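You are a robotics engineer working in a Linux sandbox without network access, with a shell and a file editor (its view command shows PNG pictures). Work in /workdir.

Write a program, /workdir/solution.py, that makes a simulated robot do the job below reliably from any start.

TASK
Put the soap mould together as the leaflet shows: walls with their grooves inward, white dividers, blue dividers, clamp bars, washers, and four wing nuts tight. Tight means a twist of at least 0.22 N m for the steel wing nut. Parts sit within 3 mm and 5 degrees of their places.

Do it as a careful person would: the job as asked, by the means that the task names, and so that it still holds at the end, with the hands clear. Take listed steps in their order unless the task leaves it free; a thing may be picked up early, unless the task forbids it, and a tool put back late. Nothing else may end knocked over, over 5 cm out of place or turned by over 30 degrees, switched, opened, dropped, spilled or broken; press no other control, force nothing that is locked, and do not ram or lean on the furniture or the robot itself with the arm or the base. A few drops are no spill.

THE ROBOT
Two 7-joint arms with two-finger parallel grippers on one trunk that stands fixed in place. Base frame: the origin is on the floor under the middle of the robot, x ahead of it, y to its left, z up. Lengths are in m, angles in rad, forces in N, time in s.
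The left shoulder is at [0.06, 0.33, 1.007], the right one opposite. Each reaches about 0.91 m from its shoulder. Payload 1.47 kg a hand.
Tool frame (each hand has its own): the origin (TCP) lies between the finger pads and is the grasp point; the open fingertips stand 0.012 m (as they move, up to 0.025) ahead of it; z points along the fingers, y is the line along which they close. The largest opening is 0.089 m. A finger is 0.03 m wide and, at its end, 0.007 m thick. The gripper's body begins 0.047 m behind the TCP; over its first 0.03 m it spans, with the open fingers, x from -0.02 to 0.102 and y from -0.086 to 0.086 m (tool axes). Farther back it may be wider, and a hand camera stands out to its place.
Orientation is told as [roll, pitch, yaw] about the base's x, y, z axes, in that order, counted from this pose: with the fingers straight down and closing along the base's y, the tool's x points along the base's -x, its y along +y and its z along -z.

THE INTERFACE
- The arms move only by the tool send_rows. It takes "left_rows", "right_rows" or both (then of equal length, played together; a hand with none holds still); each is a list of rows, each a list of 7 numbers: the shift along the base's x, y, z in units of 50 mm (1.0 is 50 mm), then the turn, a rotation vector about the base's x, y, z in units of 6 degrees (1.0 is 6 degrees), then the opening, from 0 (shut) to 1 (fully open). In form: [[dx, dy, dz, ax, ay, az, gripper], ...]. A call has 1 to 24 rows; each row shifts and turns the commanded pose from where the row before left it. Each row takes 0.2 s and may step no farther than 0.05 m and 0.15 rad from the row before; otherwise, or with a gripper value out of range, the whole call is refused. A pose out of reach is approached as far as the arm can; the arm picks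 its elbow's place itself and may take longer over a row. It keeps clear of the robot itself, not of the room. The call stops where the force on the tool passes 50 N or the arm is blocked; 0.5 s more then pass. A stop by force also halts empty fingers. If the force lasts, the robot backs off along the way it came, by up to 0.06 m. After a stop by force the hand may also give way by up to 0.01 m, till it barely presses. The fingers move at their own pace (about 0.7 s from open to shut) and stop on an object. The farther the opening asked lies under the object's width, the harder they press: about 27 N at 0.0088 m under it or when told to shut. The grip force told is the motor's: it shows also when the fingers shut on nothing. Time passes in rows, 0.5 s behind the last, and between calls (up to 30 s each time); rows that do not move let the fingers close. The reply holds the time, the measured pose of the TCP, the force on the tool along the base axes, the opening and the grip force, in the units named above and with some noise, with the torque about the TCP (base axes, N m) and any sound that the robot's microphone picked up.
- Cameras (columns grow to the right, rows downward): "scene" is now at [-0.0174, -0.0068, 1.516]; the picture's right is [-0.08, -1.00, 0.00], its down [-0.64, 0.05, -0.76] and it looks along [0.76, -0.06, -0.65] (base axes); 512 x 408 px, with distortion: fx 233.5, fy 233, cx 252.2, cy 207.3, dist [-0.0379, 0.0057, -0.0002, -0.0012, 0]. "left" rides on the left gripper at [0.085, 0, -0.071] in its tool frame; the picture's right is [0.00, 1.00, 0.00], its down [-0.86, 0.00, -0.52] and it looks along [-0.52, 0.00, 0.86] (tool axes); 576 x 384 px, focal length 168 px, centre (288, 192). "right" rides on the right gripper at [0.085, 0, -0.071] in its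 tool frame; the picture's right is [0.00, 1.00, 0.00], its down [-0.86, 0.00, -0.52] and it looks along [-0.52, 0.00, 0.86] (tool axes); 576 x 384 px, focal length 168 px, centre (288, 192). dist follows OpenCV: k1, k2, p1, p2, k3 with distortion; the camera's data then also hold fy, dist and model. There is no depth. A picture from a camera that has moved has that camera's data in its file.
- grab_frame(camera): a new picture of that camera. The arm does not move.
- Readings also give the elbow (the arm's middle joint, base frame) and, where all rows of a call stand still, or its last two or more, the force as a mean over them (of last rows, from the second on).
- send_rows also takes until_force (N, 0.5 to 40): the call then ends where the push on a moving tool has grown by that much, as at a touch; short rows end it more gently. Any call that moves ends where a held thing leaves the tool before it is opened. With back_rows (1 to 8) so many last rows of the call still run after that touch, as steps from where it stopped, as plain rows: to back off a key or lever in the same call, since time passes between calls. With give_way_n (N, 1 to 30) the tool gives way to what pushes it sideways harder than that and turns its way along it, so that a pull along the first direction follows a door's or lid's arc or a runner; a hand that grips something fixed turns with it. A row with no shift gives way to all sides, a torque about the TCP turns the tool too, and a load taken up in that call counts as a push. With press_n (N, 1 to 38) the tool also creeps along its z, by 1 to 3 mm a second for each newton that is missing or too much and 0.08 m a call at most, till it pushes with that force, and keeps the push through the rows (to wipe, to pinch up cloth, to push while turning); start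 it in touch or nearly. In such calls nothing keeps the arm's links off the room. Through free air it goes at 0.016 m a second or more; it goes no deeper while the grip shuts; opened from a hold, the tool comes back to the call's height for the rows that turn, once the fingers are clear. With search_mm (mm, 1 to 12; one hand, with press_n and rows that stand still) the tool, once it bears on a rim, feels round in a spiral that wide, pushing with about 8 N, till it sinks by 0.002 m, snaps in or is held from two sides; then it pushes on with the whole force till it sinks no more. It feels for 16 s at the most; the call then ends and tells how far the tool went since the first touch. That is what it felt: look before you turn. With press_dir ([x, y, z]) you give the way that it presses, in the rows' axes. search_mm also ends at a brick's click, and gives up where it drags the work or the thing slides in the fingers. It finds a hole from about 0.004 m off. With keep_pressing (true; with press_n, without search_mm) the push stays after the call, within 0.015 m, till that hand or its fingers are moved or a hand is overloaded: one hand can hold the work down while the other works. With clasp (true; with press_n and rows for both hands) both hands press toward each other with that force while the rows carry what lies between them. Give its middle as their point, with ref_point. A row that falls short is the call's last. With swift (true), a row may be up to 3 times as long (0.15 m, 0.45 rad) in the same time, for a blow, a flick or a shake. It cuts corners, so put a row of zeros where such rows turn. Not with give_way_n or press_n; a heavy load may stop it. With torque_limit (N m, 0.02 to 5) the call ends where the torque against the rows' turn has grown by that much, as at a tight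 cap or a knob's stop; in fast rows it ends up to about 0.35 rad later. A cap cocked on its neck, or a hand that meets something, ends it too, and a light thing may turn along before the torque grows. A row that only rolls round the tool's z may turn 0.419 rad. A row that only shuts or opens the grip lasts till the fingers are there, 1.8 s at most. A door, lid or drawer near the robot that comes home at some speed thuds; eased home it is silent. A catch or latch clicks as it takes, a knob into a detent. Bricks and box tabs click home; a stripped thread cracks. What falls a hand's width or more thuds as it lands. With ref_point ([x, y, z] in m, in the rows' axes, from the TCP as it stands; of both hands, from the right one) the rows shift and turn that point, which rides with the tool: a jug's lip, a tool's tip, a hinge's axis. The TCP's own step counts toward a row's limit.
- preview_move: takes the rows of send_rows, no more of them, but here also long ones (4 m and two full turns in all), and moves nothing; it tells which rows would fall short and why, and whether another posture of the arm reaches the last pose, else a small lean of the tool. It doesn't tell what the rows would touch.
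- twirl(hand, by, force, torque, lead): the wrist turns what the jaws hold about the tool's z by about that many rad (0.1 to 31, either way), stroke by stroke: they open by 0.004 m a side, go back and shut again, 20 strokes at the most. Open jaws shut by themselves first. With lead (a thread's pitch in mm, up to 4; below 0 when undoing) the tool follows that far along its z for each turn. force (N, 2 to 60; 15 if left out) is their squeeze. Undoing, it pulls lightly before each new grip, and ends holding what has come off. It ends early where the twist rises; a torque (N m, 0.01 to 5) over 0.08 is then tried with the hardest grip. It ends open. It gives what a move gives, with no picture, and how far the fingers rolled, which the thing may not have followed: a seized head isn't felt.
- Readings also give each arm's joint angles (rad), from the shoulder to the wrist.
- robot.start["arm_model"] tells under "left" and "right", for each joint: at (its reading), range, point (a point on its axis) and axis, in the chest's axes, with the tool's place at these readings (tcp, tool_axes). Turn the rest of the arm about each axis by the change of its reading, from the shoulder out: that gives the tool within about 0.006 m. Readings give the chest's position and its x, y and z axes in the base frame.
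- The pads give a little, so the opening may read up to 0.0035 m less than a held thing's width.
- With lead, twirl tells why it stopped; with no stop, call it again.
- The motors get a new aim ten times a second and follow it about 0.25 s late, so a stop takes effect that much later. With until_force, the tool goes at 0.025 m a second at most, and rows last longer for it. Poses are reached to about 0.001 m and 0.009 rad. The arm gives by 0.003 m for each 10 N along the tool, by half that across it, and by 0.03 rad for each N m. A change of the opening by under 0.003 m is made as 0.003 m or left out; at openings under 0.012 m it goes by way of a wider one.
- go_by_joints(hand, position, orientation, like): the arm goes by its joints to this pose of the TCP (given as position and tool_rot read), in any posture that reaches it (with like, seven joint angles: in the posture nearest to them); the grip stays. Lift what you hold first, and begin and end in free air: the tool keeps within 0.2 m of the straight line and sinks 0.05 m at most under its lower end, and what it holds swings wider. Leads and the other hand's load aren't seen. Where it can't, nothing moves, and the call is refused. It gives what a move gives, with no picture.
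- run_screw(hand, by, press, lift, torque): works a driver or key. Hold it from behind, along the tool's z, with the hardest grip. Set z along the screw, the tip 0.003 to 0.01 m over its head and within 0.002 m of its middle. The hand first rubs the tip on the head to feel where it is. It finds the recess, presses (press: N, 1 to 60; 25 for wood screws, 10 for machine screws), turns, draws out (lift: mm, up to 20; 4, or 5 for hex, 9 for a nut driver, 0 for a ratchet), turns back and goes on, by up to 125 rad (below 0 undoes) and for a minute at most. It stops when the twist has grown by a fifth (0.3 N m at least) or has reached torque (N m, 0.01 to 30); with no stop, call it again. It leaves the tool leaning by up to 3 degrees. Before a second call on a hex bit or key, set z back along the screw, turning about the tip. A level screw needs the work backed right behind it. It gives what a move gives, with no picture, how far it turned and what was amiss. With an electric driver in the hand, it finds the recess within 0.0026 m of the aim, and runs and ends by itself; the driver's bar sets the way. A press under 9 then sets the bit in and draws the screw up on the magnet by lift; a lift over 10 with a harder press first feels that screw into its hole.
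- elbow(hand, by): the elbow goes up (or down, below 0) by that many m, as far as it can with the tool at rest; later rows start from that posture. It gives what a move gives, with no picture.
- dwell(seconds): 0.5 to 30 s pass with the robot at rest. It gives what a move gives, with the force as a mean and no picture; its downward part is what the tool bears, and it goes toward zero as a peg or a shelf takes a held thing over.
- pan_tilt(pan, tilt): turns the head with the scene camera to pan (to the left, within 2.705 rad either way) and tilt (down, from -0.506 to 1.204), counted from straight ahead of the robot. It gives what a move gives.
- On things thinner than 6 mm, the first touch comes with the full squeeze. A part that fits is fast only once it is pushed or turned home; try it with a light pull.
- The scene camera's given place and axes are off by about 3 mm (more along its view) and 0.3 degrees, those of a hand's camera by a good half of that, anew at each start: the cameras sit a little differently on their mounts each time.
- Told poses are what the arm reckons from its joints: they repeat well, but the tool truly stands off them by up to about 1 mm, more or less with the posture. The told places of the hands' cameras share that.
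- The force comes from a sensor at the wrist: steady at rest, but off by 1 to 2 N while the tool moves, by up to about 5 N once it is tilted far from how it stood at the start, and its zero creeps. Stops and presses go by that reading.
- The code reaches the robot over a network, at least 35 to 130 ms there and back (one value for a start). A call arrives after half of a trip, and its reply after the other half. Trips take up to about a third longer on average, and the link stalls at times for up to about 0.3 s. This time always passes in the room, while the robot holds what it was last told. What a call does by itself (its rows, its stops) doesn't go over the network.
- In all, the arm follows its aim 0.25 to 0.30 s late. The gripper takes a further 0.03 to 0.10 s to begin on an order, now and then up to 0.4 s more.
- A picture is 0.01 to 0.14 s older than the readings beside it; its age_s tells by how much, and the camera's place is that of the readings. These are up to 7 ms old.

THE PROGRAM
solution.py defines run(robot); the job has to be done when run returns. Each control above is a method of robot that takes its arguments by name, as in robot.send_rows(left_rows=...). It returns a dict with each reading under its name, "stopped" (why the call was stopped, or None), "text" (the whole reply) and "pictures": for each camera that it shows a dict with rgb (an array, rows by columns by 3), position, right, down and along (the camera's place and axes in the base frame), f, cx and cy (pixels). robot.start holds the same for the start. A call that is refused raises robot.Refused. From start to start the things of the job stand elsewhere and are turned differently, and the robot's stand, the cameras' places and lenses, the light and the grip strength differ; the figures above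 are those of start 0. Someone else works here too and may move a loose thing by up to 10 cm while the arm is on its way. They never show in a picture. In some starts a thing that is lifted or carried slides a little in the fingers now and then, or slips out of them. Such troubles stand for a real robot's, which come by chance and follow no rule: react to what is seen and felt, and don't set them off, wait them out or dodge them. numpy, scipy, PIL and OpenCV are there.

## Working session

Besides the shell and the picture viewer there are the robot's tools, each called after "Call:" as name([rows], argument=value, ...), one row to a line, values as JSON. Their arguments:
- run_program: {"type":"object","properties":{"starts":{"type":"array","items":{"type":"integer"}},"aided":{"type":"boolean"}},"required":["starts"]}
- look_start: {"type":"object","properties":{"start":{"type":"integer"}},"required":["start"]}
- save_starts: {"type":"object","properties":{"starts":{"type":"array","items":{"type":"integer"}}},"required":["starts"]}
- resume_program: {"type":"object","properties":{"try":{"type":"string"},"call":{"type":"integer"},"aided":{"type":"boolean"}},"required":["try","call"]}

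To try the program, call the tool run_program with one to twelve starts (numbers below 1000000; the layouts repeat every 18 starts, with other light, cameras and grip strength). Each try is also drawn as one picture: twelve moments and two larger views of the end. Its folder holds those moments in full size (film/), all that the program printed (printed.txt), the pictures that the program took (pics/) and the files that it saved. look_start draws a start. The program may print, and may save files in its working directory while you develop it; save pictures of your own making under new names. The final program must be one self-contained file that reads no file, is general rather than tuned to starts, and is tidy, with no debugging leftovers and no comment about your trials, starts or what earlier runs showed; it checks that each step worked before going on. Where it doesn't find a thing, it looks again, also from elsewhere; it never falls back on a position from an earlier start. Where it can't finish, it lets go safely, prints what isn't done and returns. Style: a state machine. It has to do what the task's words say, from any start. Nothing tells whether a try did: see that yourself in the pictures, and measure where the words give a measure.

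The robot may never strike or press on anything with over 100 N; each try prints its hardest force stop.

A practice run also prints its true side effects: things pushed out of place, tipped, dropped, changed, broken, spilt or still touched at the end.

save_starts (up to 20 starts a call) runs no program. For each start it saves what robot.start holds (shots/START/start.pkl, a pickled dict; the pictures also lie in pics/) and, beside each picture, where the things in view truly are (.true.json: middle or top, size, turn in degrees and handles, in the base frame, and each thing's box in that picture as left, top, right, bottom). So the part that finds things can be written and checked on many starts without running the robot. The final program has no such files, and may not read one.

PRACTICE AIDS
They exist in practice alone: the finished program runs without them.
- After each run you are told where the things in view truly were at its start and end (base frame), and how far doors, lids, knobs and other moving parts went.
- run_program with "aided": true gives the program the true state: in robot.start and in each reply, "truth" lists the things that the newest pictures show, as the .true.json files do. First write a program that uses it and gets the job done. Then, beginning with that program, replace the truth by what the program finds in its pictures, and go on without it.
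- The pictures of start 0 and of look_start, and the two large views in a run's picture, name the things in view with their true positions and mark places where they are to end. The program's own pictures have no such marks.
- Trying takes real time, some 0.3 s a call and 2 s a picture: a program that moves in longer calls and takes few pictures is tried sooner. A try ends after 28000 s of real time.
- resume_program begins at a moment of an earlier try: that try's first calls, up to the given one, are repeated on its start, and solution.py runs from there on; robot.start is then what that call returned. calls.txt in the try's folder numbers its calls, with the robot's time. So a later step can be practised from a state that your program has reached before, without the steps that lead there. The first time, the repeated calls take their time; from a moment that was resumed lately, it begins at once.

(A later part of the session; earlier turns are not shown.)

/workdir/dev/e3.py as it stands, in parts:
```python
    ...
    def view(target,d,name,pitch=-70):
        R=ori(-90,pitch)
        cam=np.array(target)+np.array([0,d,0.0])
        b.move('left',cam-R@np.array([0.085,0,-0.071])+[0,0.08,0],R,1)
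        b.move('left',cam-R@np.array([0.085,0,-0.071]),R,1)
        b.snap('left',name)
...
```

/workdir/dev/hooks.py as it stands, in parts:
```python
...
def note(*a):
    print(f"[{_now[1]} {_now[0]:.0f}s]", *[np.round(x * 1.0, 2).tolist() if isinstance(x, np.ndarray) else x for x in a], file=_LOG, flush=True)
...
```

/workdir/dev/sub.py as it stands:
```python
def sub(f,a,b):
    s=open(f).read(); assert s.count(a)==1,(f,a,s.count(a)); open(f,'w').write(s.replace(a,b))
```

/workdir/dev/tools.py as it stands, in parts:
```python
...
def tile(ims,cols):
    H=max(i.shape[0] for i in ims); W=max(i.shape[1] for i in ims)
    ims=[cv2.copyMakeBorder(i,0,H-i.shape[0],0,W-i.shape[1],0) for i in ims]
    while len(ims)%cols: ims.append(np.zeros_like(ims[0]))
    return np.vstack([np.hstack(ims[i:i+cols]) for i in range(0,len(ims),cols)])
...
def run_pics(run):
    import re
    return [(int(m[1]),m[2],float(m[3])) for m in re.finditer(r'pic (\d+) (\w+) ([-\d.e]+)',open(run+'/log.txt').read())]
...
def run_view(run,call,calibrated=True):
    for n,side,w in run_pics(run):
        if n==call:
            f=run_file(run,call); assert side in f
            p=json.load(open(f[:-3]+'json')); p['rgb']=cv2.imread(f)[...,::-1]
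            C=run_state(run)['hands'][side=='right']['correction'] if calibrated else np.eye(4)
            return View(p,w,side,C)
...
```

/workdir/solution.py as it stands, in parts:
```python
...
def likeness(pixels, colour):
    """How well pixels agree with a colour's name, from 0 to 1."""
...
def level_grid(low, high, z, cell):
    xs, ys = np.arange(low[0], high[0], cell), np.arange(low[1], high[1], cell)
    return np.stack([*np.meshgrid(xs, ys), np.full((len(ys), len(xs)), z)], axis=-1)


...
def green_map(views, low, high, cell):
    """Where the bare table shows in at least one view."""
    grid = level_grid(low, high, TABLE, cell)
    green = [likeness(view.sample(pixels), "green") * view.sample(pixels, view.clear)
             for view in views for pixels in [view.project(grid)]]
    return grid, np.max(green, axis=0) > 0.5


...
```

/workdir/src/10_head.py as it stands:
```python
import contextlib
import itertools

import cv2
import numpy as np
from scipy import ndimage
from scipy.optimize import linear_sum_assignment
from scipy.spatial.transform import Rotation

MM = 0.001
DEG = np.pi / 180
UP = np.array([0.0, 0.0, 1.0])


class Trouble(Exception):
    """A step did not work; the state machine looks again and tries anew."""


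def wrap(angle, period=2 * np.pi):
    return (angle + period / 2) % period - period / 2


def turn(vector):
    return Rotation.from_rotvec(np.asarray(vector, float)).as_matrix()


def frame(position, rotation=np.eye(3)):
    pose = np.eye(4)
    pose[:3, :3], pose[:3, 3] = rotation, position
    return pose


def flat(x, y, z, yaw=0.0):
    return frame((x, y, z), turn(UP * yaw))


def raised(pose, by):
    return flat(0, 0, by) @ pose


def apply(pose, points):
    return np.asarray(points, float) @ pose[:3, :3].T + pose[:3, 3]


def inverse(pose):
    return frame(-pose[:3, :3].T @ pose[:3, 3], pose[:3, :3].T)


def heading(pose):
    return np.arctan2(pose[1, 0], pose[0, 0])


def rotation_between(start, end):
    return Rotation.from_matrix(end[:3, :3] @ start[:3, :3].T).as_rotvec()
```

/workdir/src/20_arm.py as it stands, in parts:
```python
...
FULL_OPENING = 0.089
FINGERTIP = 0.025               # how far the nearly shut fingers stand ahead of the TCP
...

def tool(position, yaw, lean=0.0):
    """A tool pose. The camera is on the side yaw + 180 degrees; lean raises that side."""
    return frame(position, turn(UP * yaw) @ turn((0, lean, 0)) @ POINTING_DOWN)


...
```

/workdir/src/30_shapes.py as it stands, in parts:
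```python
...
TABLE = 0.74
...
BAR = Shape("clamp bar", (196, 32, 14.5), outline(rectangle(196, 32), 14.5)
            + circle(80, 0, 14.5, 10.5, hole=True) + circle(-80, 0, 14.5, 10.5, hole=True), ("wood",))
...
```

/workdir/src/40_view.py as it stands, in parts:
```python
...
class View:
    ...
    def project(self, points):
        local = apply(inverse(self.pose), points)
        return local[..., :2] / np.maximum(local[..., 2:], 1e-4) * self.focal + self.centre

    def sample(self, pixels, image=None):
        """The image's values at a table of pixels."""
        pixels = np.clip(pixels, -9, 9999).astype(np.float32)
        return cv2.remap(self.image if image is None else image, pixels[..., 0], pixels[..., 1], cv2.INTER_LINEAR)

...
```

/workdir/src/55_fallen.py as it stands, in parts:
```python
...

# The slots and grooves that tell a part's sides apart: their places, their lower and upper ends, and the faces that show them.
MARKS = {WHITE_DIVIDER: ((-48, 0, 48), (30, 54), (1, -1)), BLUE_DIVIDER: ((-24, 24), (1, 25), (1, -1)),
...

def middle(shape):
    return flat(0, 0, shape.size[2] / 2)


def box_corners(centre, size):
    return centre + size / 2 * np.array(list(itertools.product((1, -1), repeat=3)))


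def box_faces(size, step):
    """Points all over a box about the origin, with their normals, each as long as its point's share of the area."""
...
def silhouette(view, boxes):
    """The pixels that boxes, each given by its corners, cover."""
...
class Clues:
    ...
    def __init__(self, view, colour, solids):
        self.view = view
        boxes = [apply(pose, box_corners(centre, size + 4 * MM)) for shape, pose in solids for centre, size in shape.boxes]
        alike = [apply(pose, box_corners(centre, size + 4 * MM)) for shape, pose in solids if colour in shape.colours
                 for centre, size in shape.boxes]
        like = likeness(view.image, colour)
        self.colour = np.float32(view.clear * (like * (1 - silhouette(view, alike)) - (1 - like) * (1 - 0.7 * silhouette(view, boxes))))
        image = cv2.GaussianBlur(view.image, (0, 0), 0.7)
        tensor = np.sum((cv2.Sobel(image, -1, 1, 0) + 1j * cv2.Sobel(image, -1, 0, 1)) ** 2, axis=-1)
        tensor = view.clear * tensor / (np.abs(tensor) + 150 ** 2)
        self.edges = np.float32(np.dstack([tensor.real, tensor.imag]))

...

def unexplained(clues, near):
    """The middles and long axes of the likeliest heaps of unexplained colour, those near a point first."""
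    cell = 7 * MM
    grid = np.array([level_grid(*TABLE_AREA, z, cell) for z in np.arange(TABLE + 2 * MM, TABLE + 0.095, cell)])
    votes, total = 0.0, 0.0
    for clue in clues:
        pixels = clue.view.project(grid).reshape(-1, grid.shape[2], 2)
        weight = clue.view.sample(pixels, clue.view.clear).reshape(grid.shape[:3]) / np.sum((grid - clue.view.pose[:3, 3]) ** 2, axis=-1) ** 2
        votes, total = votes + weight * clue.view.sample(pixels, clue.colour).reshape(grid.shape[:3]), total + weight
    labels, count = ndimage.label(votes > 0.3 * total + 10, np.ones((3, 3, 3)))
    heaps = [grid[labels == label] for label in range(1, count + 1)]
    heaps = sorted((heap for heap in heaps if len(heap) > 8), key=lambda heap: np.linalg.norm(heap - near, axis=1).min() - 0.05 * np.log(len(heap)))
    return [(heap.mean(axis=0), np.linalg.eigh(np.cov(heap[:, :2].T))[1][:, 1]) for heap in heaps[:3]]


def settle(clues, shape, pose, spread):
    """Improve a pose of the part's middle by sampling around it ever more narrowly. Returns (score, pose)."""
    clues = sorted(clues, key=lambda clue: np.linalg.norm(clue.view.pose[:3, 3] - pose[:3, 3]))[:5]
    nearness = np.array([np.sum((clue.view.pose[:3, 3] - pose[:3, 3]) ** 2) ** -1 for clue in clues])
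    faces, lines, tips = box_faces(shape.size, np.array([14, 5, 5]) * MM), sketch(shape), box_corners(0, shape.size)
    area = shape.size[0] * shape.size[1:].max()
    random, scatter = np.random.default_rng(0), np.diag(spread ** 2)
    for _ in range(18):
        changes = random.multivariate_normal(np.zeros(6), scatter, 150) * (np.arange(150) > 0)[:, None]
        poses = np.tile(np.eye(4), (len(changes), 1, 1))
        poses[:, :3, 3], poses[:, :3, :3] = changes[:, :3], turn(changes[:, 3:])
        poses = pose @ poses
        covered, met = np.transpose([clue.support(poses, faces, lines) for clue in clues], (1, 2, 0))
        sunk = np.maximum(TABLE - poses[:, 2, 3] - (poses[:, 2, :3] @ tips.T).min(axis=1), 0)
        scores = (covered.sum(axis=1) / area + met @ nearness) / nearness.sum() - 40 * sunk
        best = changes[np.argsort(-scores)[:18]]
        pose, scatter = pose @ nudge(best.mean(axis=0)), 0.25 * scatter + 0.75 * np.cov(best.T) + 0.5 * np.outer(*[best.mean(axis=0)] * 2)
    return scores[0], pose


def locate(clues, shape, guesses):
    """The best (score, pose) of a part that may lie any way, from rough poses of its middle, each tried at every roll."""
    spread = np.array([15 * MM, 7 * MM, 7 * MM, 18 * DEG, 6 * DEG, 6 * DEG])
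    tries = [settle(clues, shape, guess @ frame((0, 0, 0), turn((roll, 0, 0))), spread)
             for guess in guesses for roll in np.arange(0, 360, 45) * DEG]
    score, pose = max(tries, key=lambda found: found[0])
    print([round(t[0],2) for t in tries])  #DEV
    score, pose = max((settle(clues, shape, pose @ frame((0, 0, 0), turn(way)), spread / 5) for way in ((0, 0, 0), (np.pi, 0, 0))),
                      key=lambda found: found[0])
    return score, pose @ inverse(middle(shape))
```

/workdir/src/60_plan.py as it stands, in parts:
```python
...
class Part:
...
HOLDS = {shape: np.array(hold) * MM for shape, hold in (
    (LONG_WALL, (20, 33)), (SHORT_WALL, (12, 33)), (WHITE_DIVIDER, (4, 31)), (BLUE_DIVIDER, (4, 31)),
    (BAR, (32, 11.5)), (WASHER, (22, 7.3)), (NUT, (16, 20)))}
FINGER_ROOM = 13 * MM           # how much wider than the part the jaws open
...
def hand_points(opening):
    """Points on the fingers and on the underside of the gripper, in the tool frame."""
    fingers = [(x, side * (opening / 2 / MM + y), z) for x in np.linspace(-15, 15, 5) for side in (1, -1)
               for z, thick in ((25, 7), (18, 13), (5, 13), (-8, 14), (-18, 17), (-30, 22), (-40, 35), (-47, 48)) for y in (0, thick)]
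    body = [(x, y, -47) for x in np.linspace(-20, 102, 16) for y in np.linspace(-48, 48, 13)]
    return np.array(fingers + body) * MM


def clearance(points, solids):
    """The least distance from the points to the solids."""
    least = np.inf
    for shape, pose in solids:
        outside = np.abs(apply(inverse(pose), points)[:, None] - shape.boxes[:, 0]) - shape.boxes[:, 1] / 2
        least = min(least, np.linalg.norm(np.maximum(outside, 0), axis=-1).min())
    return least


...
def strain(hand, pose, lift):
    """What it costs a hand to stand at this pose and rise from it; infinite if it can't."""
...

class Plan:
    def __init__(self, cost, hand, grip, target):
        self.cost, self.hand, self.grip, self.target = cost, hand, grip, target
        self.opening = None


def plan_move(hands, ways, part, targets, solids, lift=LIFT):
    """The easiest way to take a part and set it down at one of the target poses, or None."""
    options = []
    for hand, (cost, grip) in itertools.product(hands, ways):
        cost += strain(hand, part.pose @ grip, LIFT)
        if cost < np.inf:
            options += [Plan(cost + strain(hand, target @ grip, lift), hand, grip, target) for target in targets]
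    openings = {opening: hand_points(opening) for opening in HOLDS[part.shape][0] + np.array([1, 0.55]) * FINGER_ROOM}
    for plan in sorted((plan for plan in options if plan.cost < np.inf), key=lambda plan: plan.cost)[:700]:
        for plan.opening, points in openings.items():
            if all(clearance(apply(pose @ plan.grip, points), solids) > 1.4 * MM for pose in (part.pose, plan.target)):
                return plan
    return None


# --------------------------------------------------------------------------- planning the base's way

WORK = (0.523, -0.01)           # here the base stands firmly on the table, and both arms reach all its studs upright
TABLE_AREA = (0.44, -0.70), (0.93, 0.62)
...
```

View /tmp/a.png

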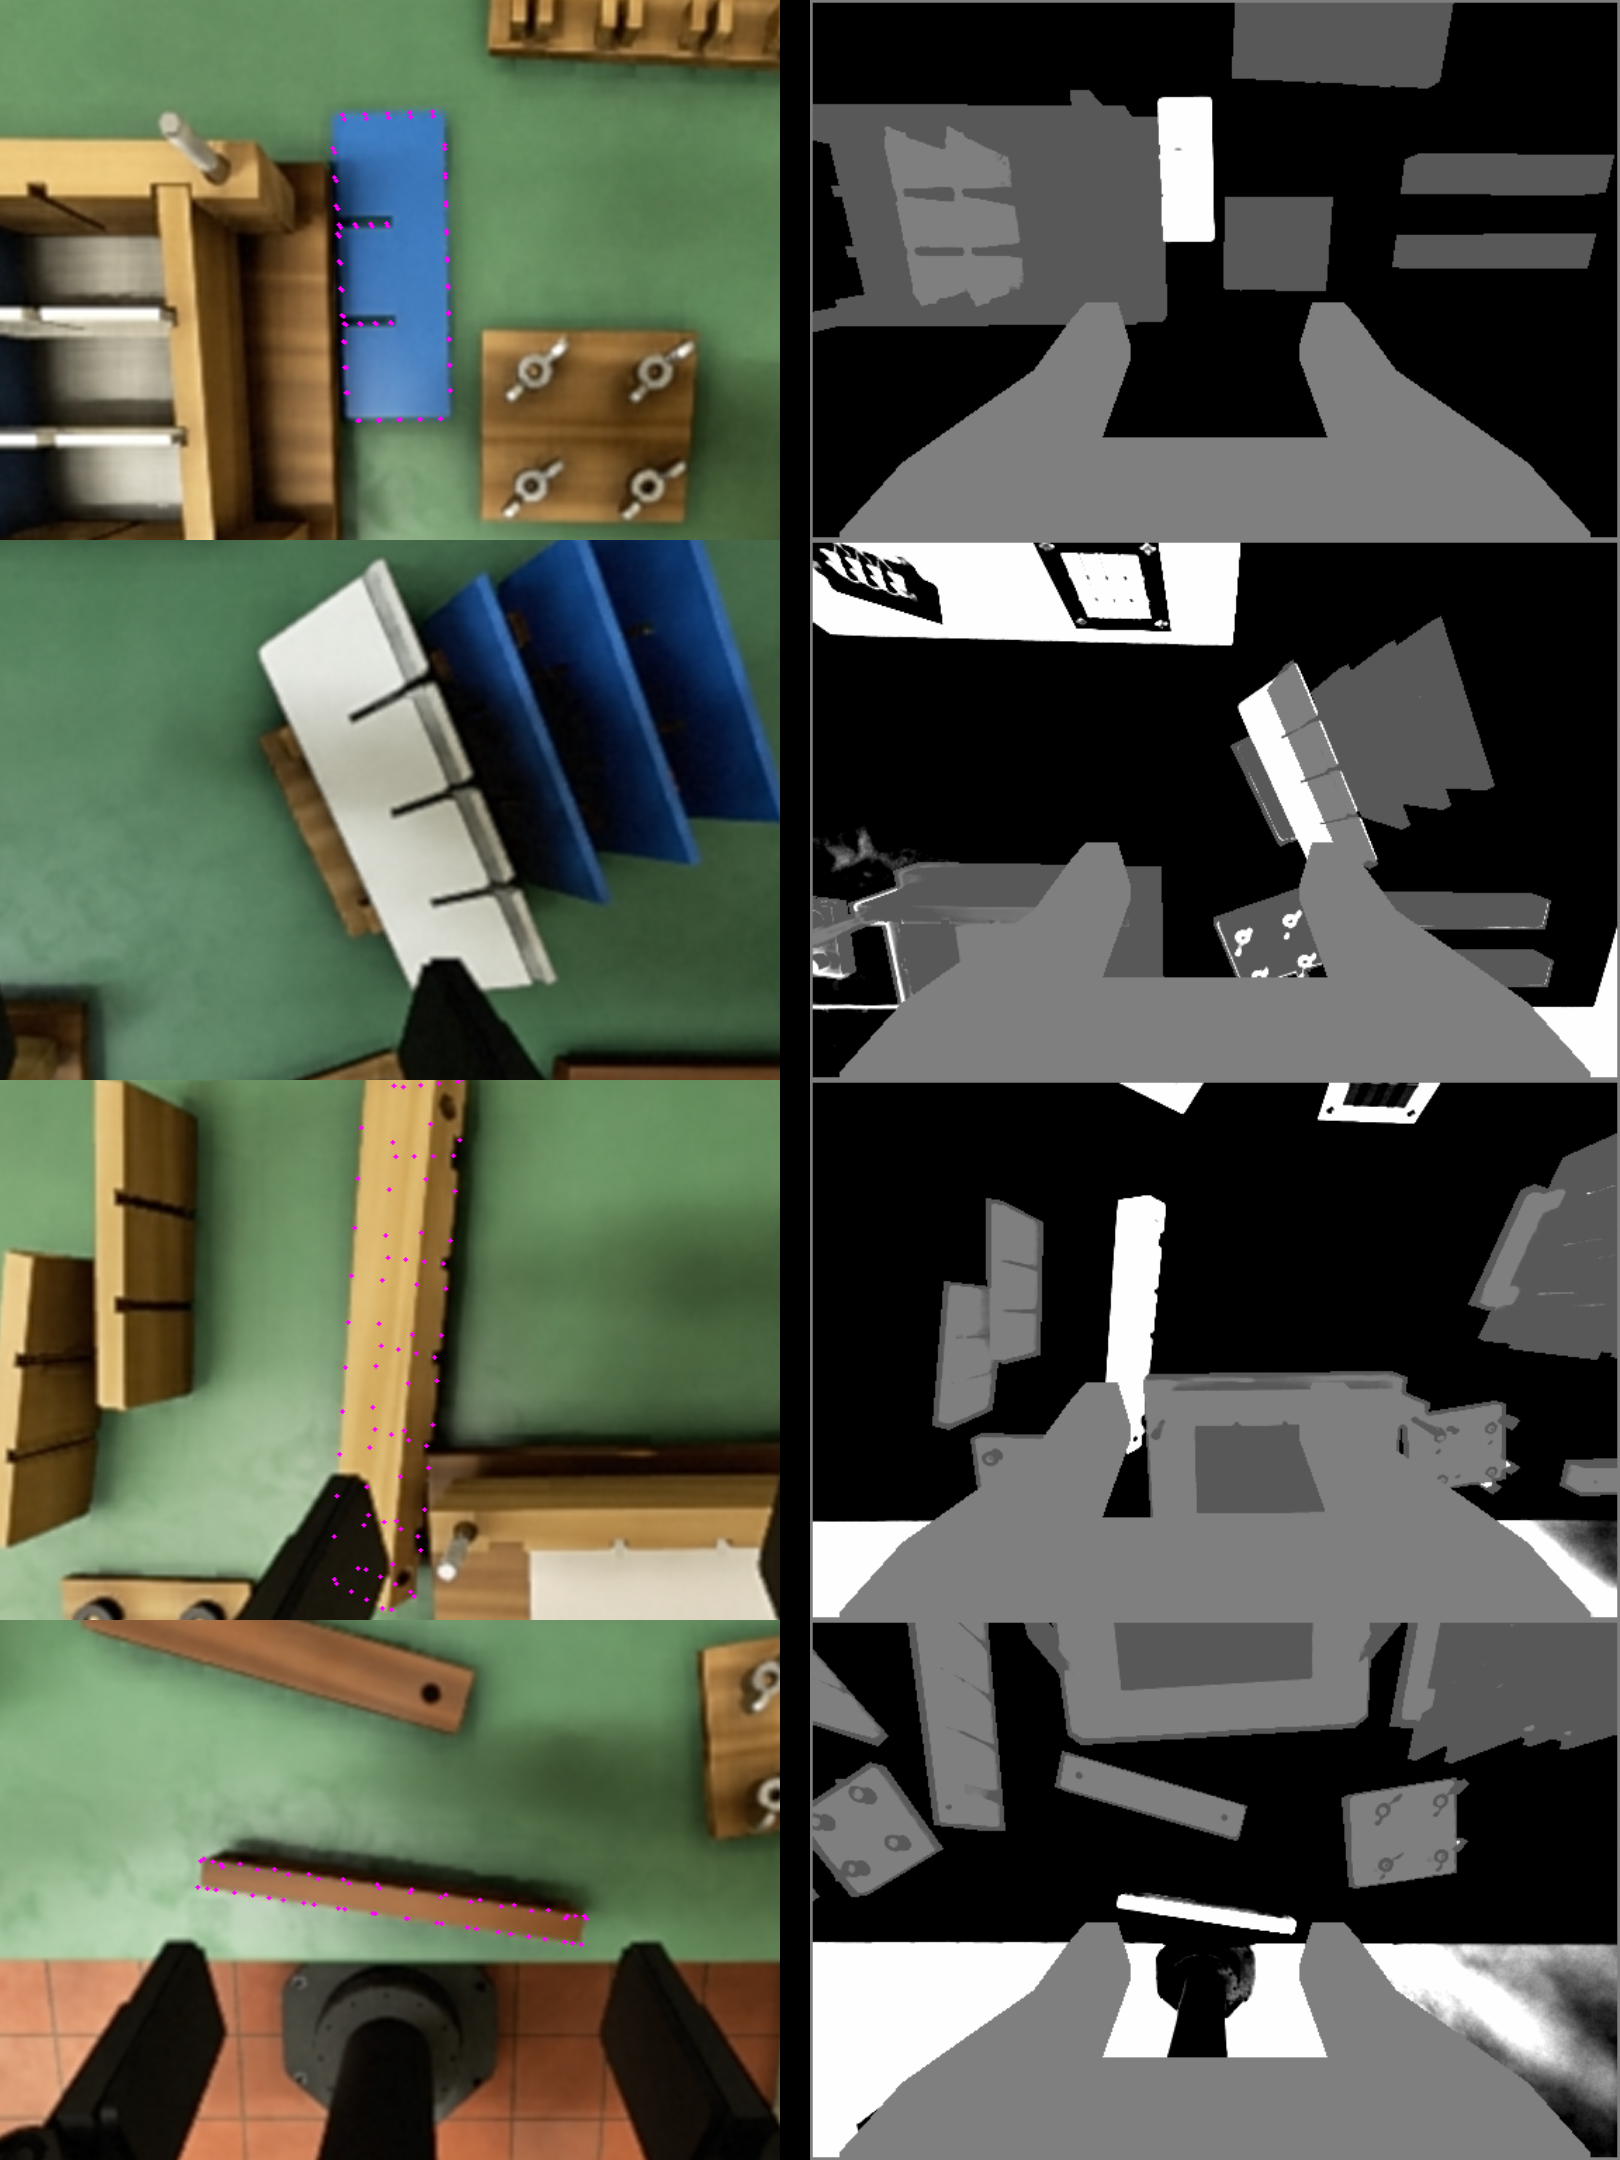

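```bash
cd /workdir && cat > /tmp/lf.py <<'E'
exec(open('/workdir/dev/tools.py').read())
ims=[]
for run in sorted(glob.glob('runs/01[89]_*')+glob.glob('runs/020_*'))[-18:]:
    V=[run_view(run,p[0]) for p in run_pics(run)[:12]]
    grid,bare=green_map(V,(0.38,-0.85),(1.15,0.85),0.005)
    im=np.uint8(bare.T[::-1,::-1]*255); im=cv2.cvtColor(im,cv2.COLOR_GRAY2BGR)
    for x in (0.431,0.90): r=int(im.shape[0]-1-(x-0.38)/0.005); im[r]=(0,0,255)
    for y in (-0.70,0.62): c=int(im.shape[1]-1-(y+0.85)/0.005); im[:,c]=(0,0,255)
    ims.append(cv2.copyMakeBorder(im,2,2,2,2,0,value=(255,0,0)))
cv2.imwrite('/tmp/a.png',tile(ims,4))
E
python /tmp/lf.py
```

```text
(no output)
```

View /tmp/a.png

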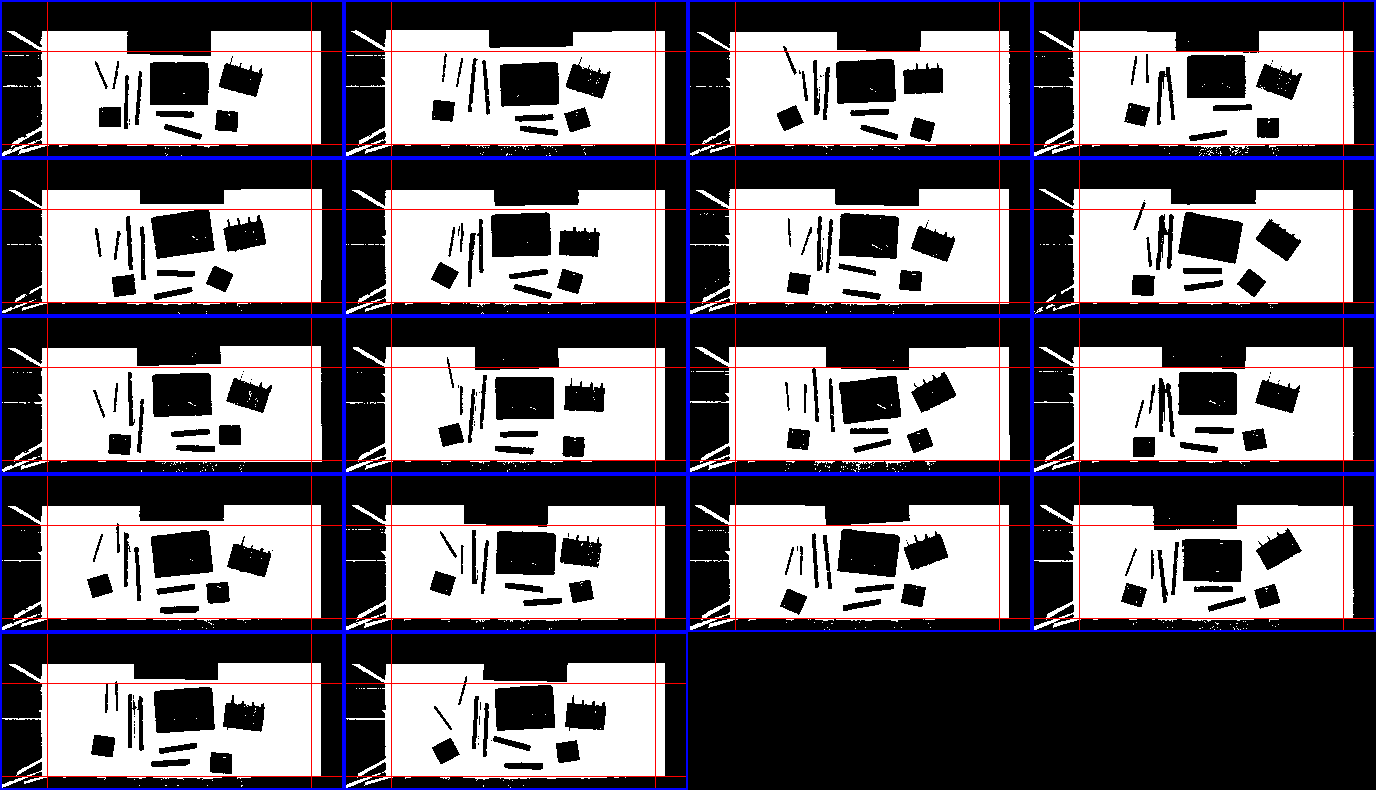

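```bash
cd /workdir && python - <<'E'
exec(open('dev/sub.py').read())
f='src/55_fallen.py'
sub(f,'''        like = likeness(view.image, colour)
        self.colour = np.float32(view.clear * (like * (1 - silhouette(view, alike)) - (1 - like) * (1 - 0.7 * silhouette(view, boxes))))
''','''        rays = np.dstack([(np.indices(view.clear.shape)[::-1].transpose(1, 2, 0) - view.centre) / view.focal, view.clear * 0 + 1]) @ view.pose[:3, :3].T
        ground = view.pose[:2, 3] + rays[..., :2] * (view.pose[2, 3] - TABLE) / np.maximum(-rays[..., 2:], 1e-6)
        on_table = np.all((ground > BEFORE_LEAFLET[0]) & (ground < BEFORE_LEAFLET[1]), axis=-1)
        like, lit = likeness(view.image, colour), np.clip(view.image.max(axis=-1) / 25 - 1, 0, 1)
        self.colour = np.float32(view.clear * (like * on_table * (1 - silhouette(view, alike))
                                               - (1 - like) * lit * (1 - 0.7 * silhouette(view, boxes))))
''')
sub(f,'''# The slots and grooves''','''BEFORE_LEAFLET = (0.435, -0.74), (0.87, 0.64)
# The slots and grooves''')
sub(f,"level_grid(*TABLE_AREA, z, cell)","level_grid(*BEFORE_LEAFLET, z, cell)")
s=open(f).read()
a=s.index('def unexplained'); b=s.index('def settle')
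s=s[:a]+'''def unexplained(clues, near):
    """Rough poses for the largest heaps of unexplained colour near a pose, with their x along the heap and that pose's way."""
    cell = 7 * MM
    grid = np.array([level_grid(*BEFORE_LEAFLET, z, cell) for z in np.arange(TABLE + 2 * MM, TABLE + 0.095, cell)])
    votes, total = 0.0, 0.0
    for clue in clues:
        pixels = clue.view.project(grid).reshape(-1, grid.shape[2], 2)
        weight = clue.view.sample(pixels, clue.view.clear).reshape(grid.shape[:3]) / np.sum((grid - clue.view.pose[:3, 3]) ** 2, axis=-1) ** 2
        votes, total = votes + weight * clue.view.sample(pixels, clue.colour).reshape(grid.shape[:3]), total + weight
    labels, count = ndimage.label(votes > 0.3 * total + 10, np.ones((3, 3, 3)))
    heaps = [heap for label in range(1, count + 1) for heap in [grid[labels == label]] if len(heap) > 8]
    heaps.sort(key=lambda heap: np.linalg.norm(heap - near[:3, 3], axis=1).min() - 0.05 * np.log(len(heap)))
    poses = []
    for heap in heaps[:2]:
        x, y = np.linalg.eigh(np.cov(heap[:, :2].T))[1][:, 1]
        poses.append(flat(*heap.mean(axis=0), heading(near) + wrap(np.arctan2(y, x) - heading(near), np.pi)))
    return poses


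'''+s[b:]
a=s.index('def locate')
s=s[:a]+'''def locate(clues, shape, guesses, rolls):
    """The best score and pose of the middle of a part that may lie any way, from rough poses, each tried at several rolls."""
    spread = np.array([15 * MM, 7 * MM, 7 * MM, 18 * DEG, 6 * DEG, 6 * DEG])
    tries = [settle(clues, shape, guess @ rolled(roll), spread) for guess in guesses for roll in np.arange(rolls) * np.pi / rolls]
    note("   tries", [round(float(t[0]), 2) for t in tries])  #DEV
    _, pose = max(tries, key=lambda found: found[0])
    tries = [settle(clues, shape, pose @ rolled(roll), spread / 5) for roll in (0, np.pi, 0, np.pi)]
    note("   ways", [round(float(t[0]), 2) for t in tries])  #DEV
    return max(tries, key=lambda found: found[0])


def lying(shape, centre, roll):
    """The pose of a part that rests on the table, rolled by a multiple of a right angle, under a pose of its middle."""
    height = np.abs(rolled(roll)[2, :3]) @ shape.size
    return flat(*centre[:2, 3], TABLE + height / 2, heading(centre)) @ rolled(roll) @ inverse(middle(shape))


def resting(shape, centre):
    """A part's pose from that of its middle; set right on the table where it nearly lies so."""
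    if shape.colours == ("wood",) and centre[2, 2] < -0.5:       # walls and bars are the same either way up
        centre = centre @ frame((0, 0, 0), turn((0, np.pi, 0)))
    pose = centre @ inverse(middle(shape))
    level = lying(shape, centre, np.round(np.arctan2(centre[2, 1], centre[2, 2]) / (np.pi / 2)) * np.pi / 2)
    tips = box_corners(middle(shape)[:3, 3], shape.size)
    return level if np.abs(apply(level, tips) - apply(pose, tips))[:, 2].max() < 3.5 * MM else pose
'''
s=s.replace("random, scatter = np.random.default_rng(0), np.diag(spread ** 2)","scatter = np.diag(spread ** 2)").replace("random.multivariate_normal","RANDOM.multivariate_normal")
s=s.replace('''def middle(shape):''','''def rolled(angle):
    return frame((0, 0, 0), turn((angle, 0, 0)))


def middle(shape):''')
open(f,'w').write(s)
sub('src/10_head.py',"UP = np.array([0.0, 0.0, 1.0])\n","UP = np.array([0.0, 0.0, 1.0])\nRANDOM = np.random.default_rng(0)\n")

f='src/20_arm.py'
sub(f,'''def tool(position''','''def fingertip(opening):
    """How far the fingers stand ahead of the TCP."""
    return np.interp(opening, (0.032, 0.045, 0.055, 0.068, FULL_OPENING), (FINGERTIP, 0.0234, 0.0217, 0.0191, 0.0122))


def tool(position''')

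f='src/60_plan.py'
sub(f,'''    """Points on the fingers and on the underside of the gripper, in the tool frame."""
    fingers = [(x, side * (opening / 2 / MM + y), z) for x in np.linspace(-15, 15, 5) for side in (1, -1)
               for z, thick in ((25, 7), (18, 13), (5, 13), (-8, 14), (-18, 17), (-30, 22), (-40, 35), (-47, 48)) for y in (0, thick)]
    body = [(x, y, -47) for x in np.linspace(-20, 102, 16) for y in np.linspace(-48, 48, 13)]
    return np.array(fingers + body) * MM


def clearance(points, solids):
    """The least distance from the points to the solids."""
    least = np.inf
    for shape, pose in solids:
        outside = np.abs(apply(inverse(pose), points)[:, None] - shape.boxes[:, 0]) - shape.boxes[:, 1] / 2
        least = min(least, np.linalg.norm(np.maximum(outside, 0), axis=-1).min())
    return least
''','''    """Points on the fingers, the gripper's body and the camera, in the tool frame."""
    profile = ((0, 7), (7, 13), (20, 13), (33, 14), (43, 17), (55, 22), (61, 32), (62, 42), (63, 52))     # from the tip: how thick
    fingers = [(x, side * (opening / 2 / MM + y), fingertip(opening) / MM - back)
               for x in np.linspace(-15, 15, 5) for side in (1, -1) for back, thick in profile for y in (0, thick)]
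    body = [(x, y, -47) for x in np.linspace(-24, 40, 9) for y in np.linspace(-52, 52, 14)]
    body += [(x, y, z) for x in (-45, 0, 40) for y in (-52, 0, 52) for z in (-85, -120, -160)]
    camera = [(x, y, -66) for x in np.linspace(50, 107, 8) for y in np.linspace(-18, 18, 5)]
    return np.array(fingers + body + camera) * MM


def distances(points, solids):
    """Each point's distance to the nearest of the solids."""
    least = np.full(len(points), np.inf)
    for shape, pose in solids:
        outside = np.abs(apply(inverse(pose), points)[:, None] - shape.boxes[:, 0]) - shape.boxes[:, 1] / 2
        least = np.minimum(least, np.linalg.norm(np.maximum(outside, 0), axis=-1).min(axis=1))
    return least
''')
sub(f,"clearance(apply(pose @ plan.grip, points), solids) > 1.4 * MM","distances(apply(pose @ plan.grip, points), solids).min() > 1.4 * MM")
sub(f,'''class Plan:
    def __init__(self, cost, hand, grip, target):
        self.cost, self.hand, self.grip, self.target = cost, hand, grip, target
        self.opening = None
''','''class Plan:
    """A hand, its pose in the part's frame, the part's width between its pads, and where the part is to go."""

    def __init__(self, cost, hand, grip, width, target=None):
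        self.cost, self.hand, self.grip, self.width, self.target = cost, hand, grip, width, target
        self.opening = width + FINGER_ROOM
''')
sub(f,'''    options = []
    for hand, (cost, grip) in''','''    options, width = [], HOLDS[part.shape][0]
    for hand, (cost, grip) in''')
sub(f,"hand, grip, target) for target in targets]","hand, grip, width, target) for target in targets]")
sub(f,"for opening in HOLDS[part.shape][0] + np.array","for opening in width + np.array")
sub(f,'''# --------------------------------------------------------------------------- planning the base's way
''','''# --------------------------------------------------------------------------- planning the rescue of a fallen part

HANDS_APART = 0.055             # along a part that one hand gives to the other
RUN_IN = 0.04                   # the fingers come in along their own length from so far


def within(solids, point, radius):
    return [(shape, pose) for shape, pose in solids if np.linalg.norm(pose[:2, 3] - point[:2]) < radius + np.linalg.norm(shape.size[:2]) / 2]


def plan_rescue(hand, part, solids):
    """The best way to take a part that lies anyhow, over its top edge or else from one face, or None."""
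    length, thickness, height = part.shape.size
    options = []
    for roll, width, reach in ((0, thickness, height), (np.pi / 2, height, thickness), (-np.pi / 2, height, thickness)):
        offsets = [offset for offset in np.arange(-0.08, 0.081, 0.01) if abs(offset) < length / 2 - 3 * MM and (not roll or abs(offset) > 0.025)]
        depths = np.unique(np.minimum(reach - 0.5 * MM, (0.006, 0.010, 0.016, 0.026)))
        for offset, depth, lean, yaw in itertools.product(offsets, depths, np.array([0, 15, 30]) * DEG, (0, np.pi)):
            grip = middle(part.shape) @ rolled(roll) @ tool((offset, 0, reach / 2 - depth + 15 * MM * np.sin(lean)), yaw, lean)
            grip = grip @ frame((0, 0, -fingertip(width)))
            pose = part.pose @ grip
            if pose[2, 2] < -np.cos(55 * DEG) and depth > 35 * MM * np.sin(lean):
                cost = (np.arccos(min(1.0, -pose[2, 2])) + 0.5 * lean) / DEG + 2 * (depths[-1] - depth) / MM + 0.4 * abs(offset) / MM
                cost += 20 * bool(roll) + 3 * strain(hand, pose, 0.03) + RANDOM.uniform(0, 10)
                options.append(Plan(cost, hand, grip, width))
    options = sorted((plan for plan in options if plan.cost < np.inf), key=lambda plan: plan.cost)
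    solids = within(solids, part.pose[:3, 3], length / 2 + 0.1)
    for (spare, room), plan in itertools.product(((20 * MM, 3 * MM), (13 * MM, 2 * MM), (7 * MM, 1 * MM)), options):
        plan.opening, pose = plan.width + spare, part.pose @ plan.grip
        points = hand_points(plan.opening)
        way = [pose @ frame((0, 0, -back)) for back in (0, RUN_IN / 2, RUN_IN)]
        if apply(pose, points)[:, 2].min() > TABLE and all(
                distances(apply(step, points), solids).min() > room for step in [*way, raised(way[-1], 0.025)]):
            return plan
    return None


def plan_drag(hand, part, solids):
    """Where to set shut fingers on a part that can't be taken, and how far to drag it into the open: (pose, shift) or None."""
    shape, centre = part.shape, part.pose @ middle(part.shape)
    surface, normals = box_faces(shape.size, np.array([10, 4, 4]) * MM)
    solids = within(solids, centre[:3, 3], shape.size[0] / 2 + 0.25)
    touching = np.sum(distances(apply(centre, surface), solids) < 0.5 * MM)
    face = 1 if shape is not BAR else 2         # the broad one
    up, downhill = np.eye(3)[face] * np.sign(centre[2, face]), -np.eye(3)[3 - face] * np.sign(centre[2, 3 - face])
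    slope = abs(centre[2, 3 - face])
    spots = [apply(centre, shape.size * (up / 2 + min(0.3, 2 * slope) * downhill + (along, 0, 0))) for along in (0, 0.15, -0.15, 0.3, -0.3)]
    level = lying(shape, centre, np.sign(centre[2, 1]) * np.pi / 2 * (shape is not BAR))
    points = hand_points(0.0)
    for distance in (0.03, 0.05, 0.075, 0.1, 0.14, 0.19):
        shifts = [turn(UP * bearing) @ (distance, 0, 0) for bearing in heading(centre) + np.arange(16) * np.pi / 8]
        rooms = [distances(apply(level @ middle(shape), surface) + shift, solids).min() for shift in shifts]
        for room, shift in sorted(zip(rooms, shifts), key=lambda option: -option[0]):
            steps = [shift * share for share in np.linspace(0, 1, 2 + int(distance / 0.006))]
            if (room < 4 * MM or not np.all((TABLE_AREA[0] < (centre[:3, 3] + shift)[:2] - 0.04) & ((centre[:3, 3] + shift)[:2] < BEFORE_LEAFLET[1]))
                    or any(np.sum(distances(apply(centre, surface) + step, solids) < 0.5 * MM) > touching + 4 for step in steps)
                    or not plan_rescue(hand, Part(shape, frame(shift) @ level), solids)):
                continue
            for lean, spot, yaw in itertools.product((0, 15 * DEG, 30 * DEG), spots, heading(centre) + np.array([0, 2, 1, 3]) * np.pi / 2):
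                pose = tool(spot + 15 * MM * np.sin(lean) * UP, yaw, lean) @ frame((0, 0, -FINGERTIP))
                if all(strain(hand, frame(step) @ pose, 0.03) < np.inf and distances(apply(pose, points) + step, solids).min() > 2 * MM
                       for step in steps[::-2]):
                    return pose, shift
    return None


# --------------------------------------------------------------------------- planning the base's way
''')
E
grep -n "HOLDS\[\|self.rack\|self.way\|\.held" src/70_job.py | cut -c1-170
```

```text
64:        self.base = self.home = self.way = None
65:        self.loose, self.rack, self.views = [], [], []
67:        self.held = None            # the pose of the part in the tool's frame, while one is held
223:        if self.way is None or self.home[0, 3] < self.base[0, 3] + 0.05:
225:            self.rack = [corners(part.shape, part.pose, 0.02) for part in self.loose if part.shape in (WHITE_DIVIDER, BLUE_DIVIDER)]
232:        return self.rack + [corners(BOARD, part.pose) for part in self.loose if part.shape is BOARD]
240:        self.way, blocking, room = plan_way(self.base, goals, self.fixed_outlines(), [corners(part.shape, part.pose) for part in movable])
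241:        note("way", [show(pose) for pose in self.way], blocking, round(room, 4))  #DEV
252:        keep_off = [corners(BASE, pose, 0.02) for pose in glide([self.base, self.way[-1]] + self.way[::-1], 0.04)]
253:        keep_off += [corners(shape, pose, 0.01) for shape, pose in self.solids(without=part)] + self.rack
268:        self.slide(self.way[1:])
285:            thickness, holds = HOLDS[BAR][0], [flat(x, 0, WALL_TOP, -np.pi / 2) @ grip_pose(BAR, 0, 0, 16 * DEG) for x in bars]
346:        thickness, depth = HOLDS[part.shape]
363:        self.held = inverse(hand.pose) @ part.pose
372:        goal = pose @ inverse(self.held)
377:        if not self.hand.holds(HOLDS[self.part.shape][0]):
382:        self.held = None
389:        stopped = hand.trim(raised(pose, -4 * MM) @ inverse(self.held), 0.004, until_force=9)
390:        note("  set down", stopped, brief(inverse(pose) @ hand.pose @ self.held), hand.force)  #DEV
415:            nominal = min(place.poses, key=lambda pose: abs(hand.wrist_angle(self.base @ pose @ inverse(self.held)) - 305 * DEG))
419:        self.sight_mould([hand.look()], [(part.shape, hand.pose @ self.held)])
428:        goal = place @ flat(*FEEL_AROUND[self.tries], height) @ inverse(self.held)
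432:        note("  hover", brief(inverse(place) @ hand.pose @ self.held), hand.force)  #DEV
434:        note("  down", stopped, brief(inverse(place) @ hand.pose @ self.held), hand.force)  #DEV
437:        return (hand.pose @ self.held)[2, 3] - place[2, 3]
470:        note("  turned", brief(inverse(self.base @ self.target) @ hand.pose @ self.held), hand.force)  #DEV
472:        note("  pulled", brief(inverse(self.base @ self.target) @ hand.pose @ self.held), hand.force)  #DEV
477:        self.held, place.seat, place.hand = None, self.target, hand
500:        if not hand.holds(HOLDS[NUT][0]):
549:        if self.held is not None and self.hand.holds(HOLDS[self.part.shape][0]):
552:        self.held = None
562:        if self.held is not None:
564:                self.hand.shift((TABLE - (self.hand.pose @ self.held)[2, 3]) * UP, 0.005, until_force=4)
```

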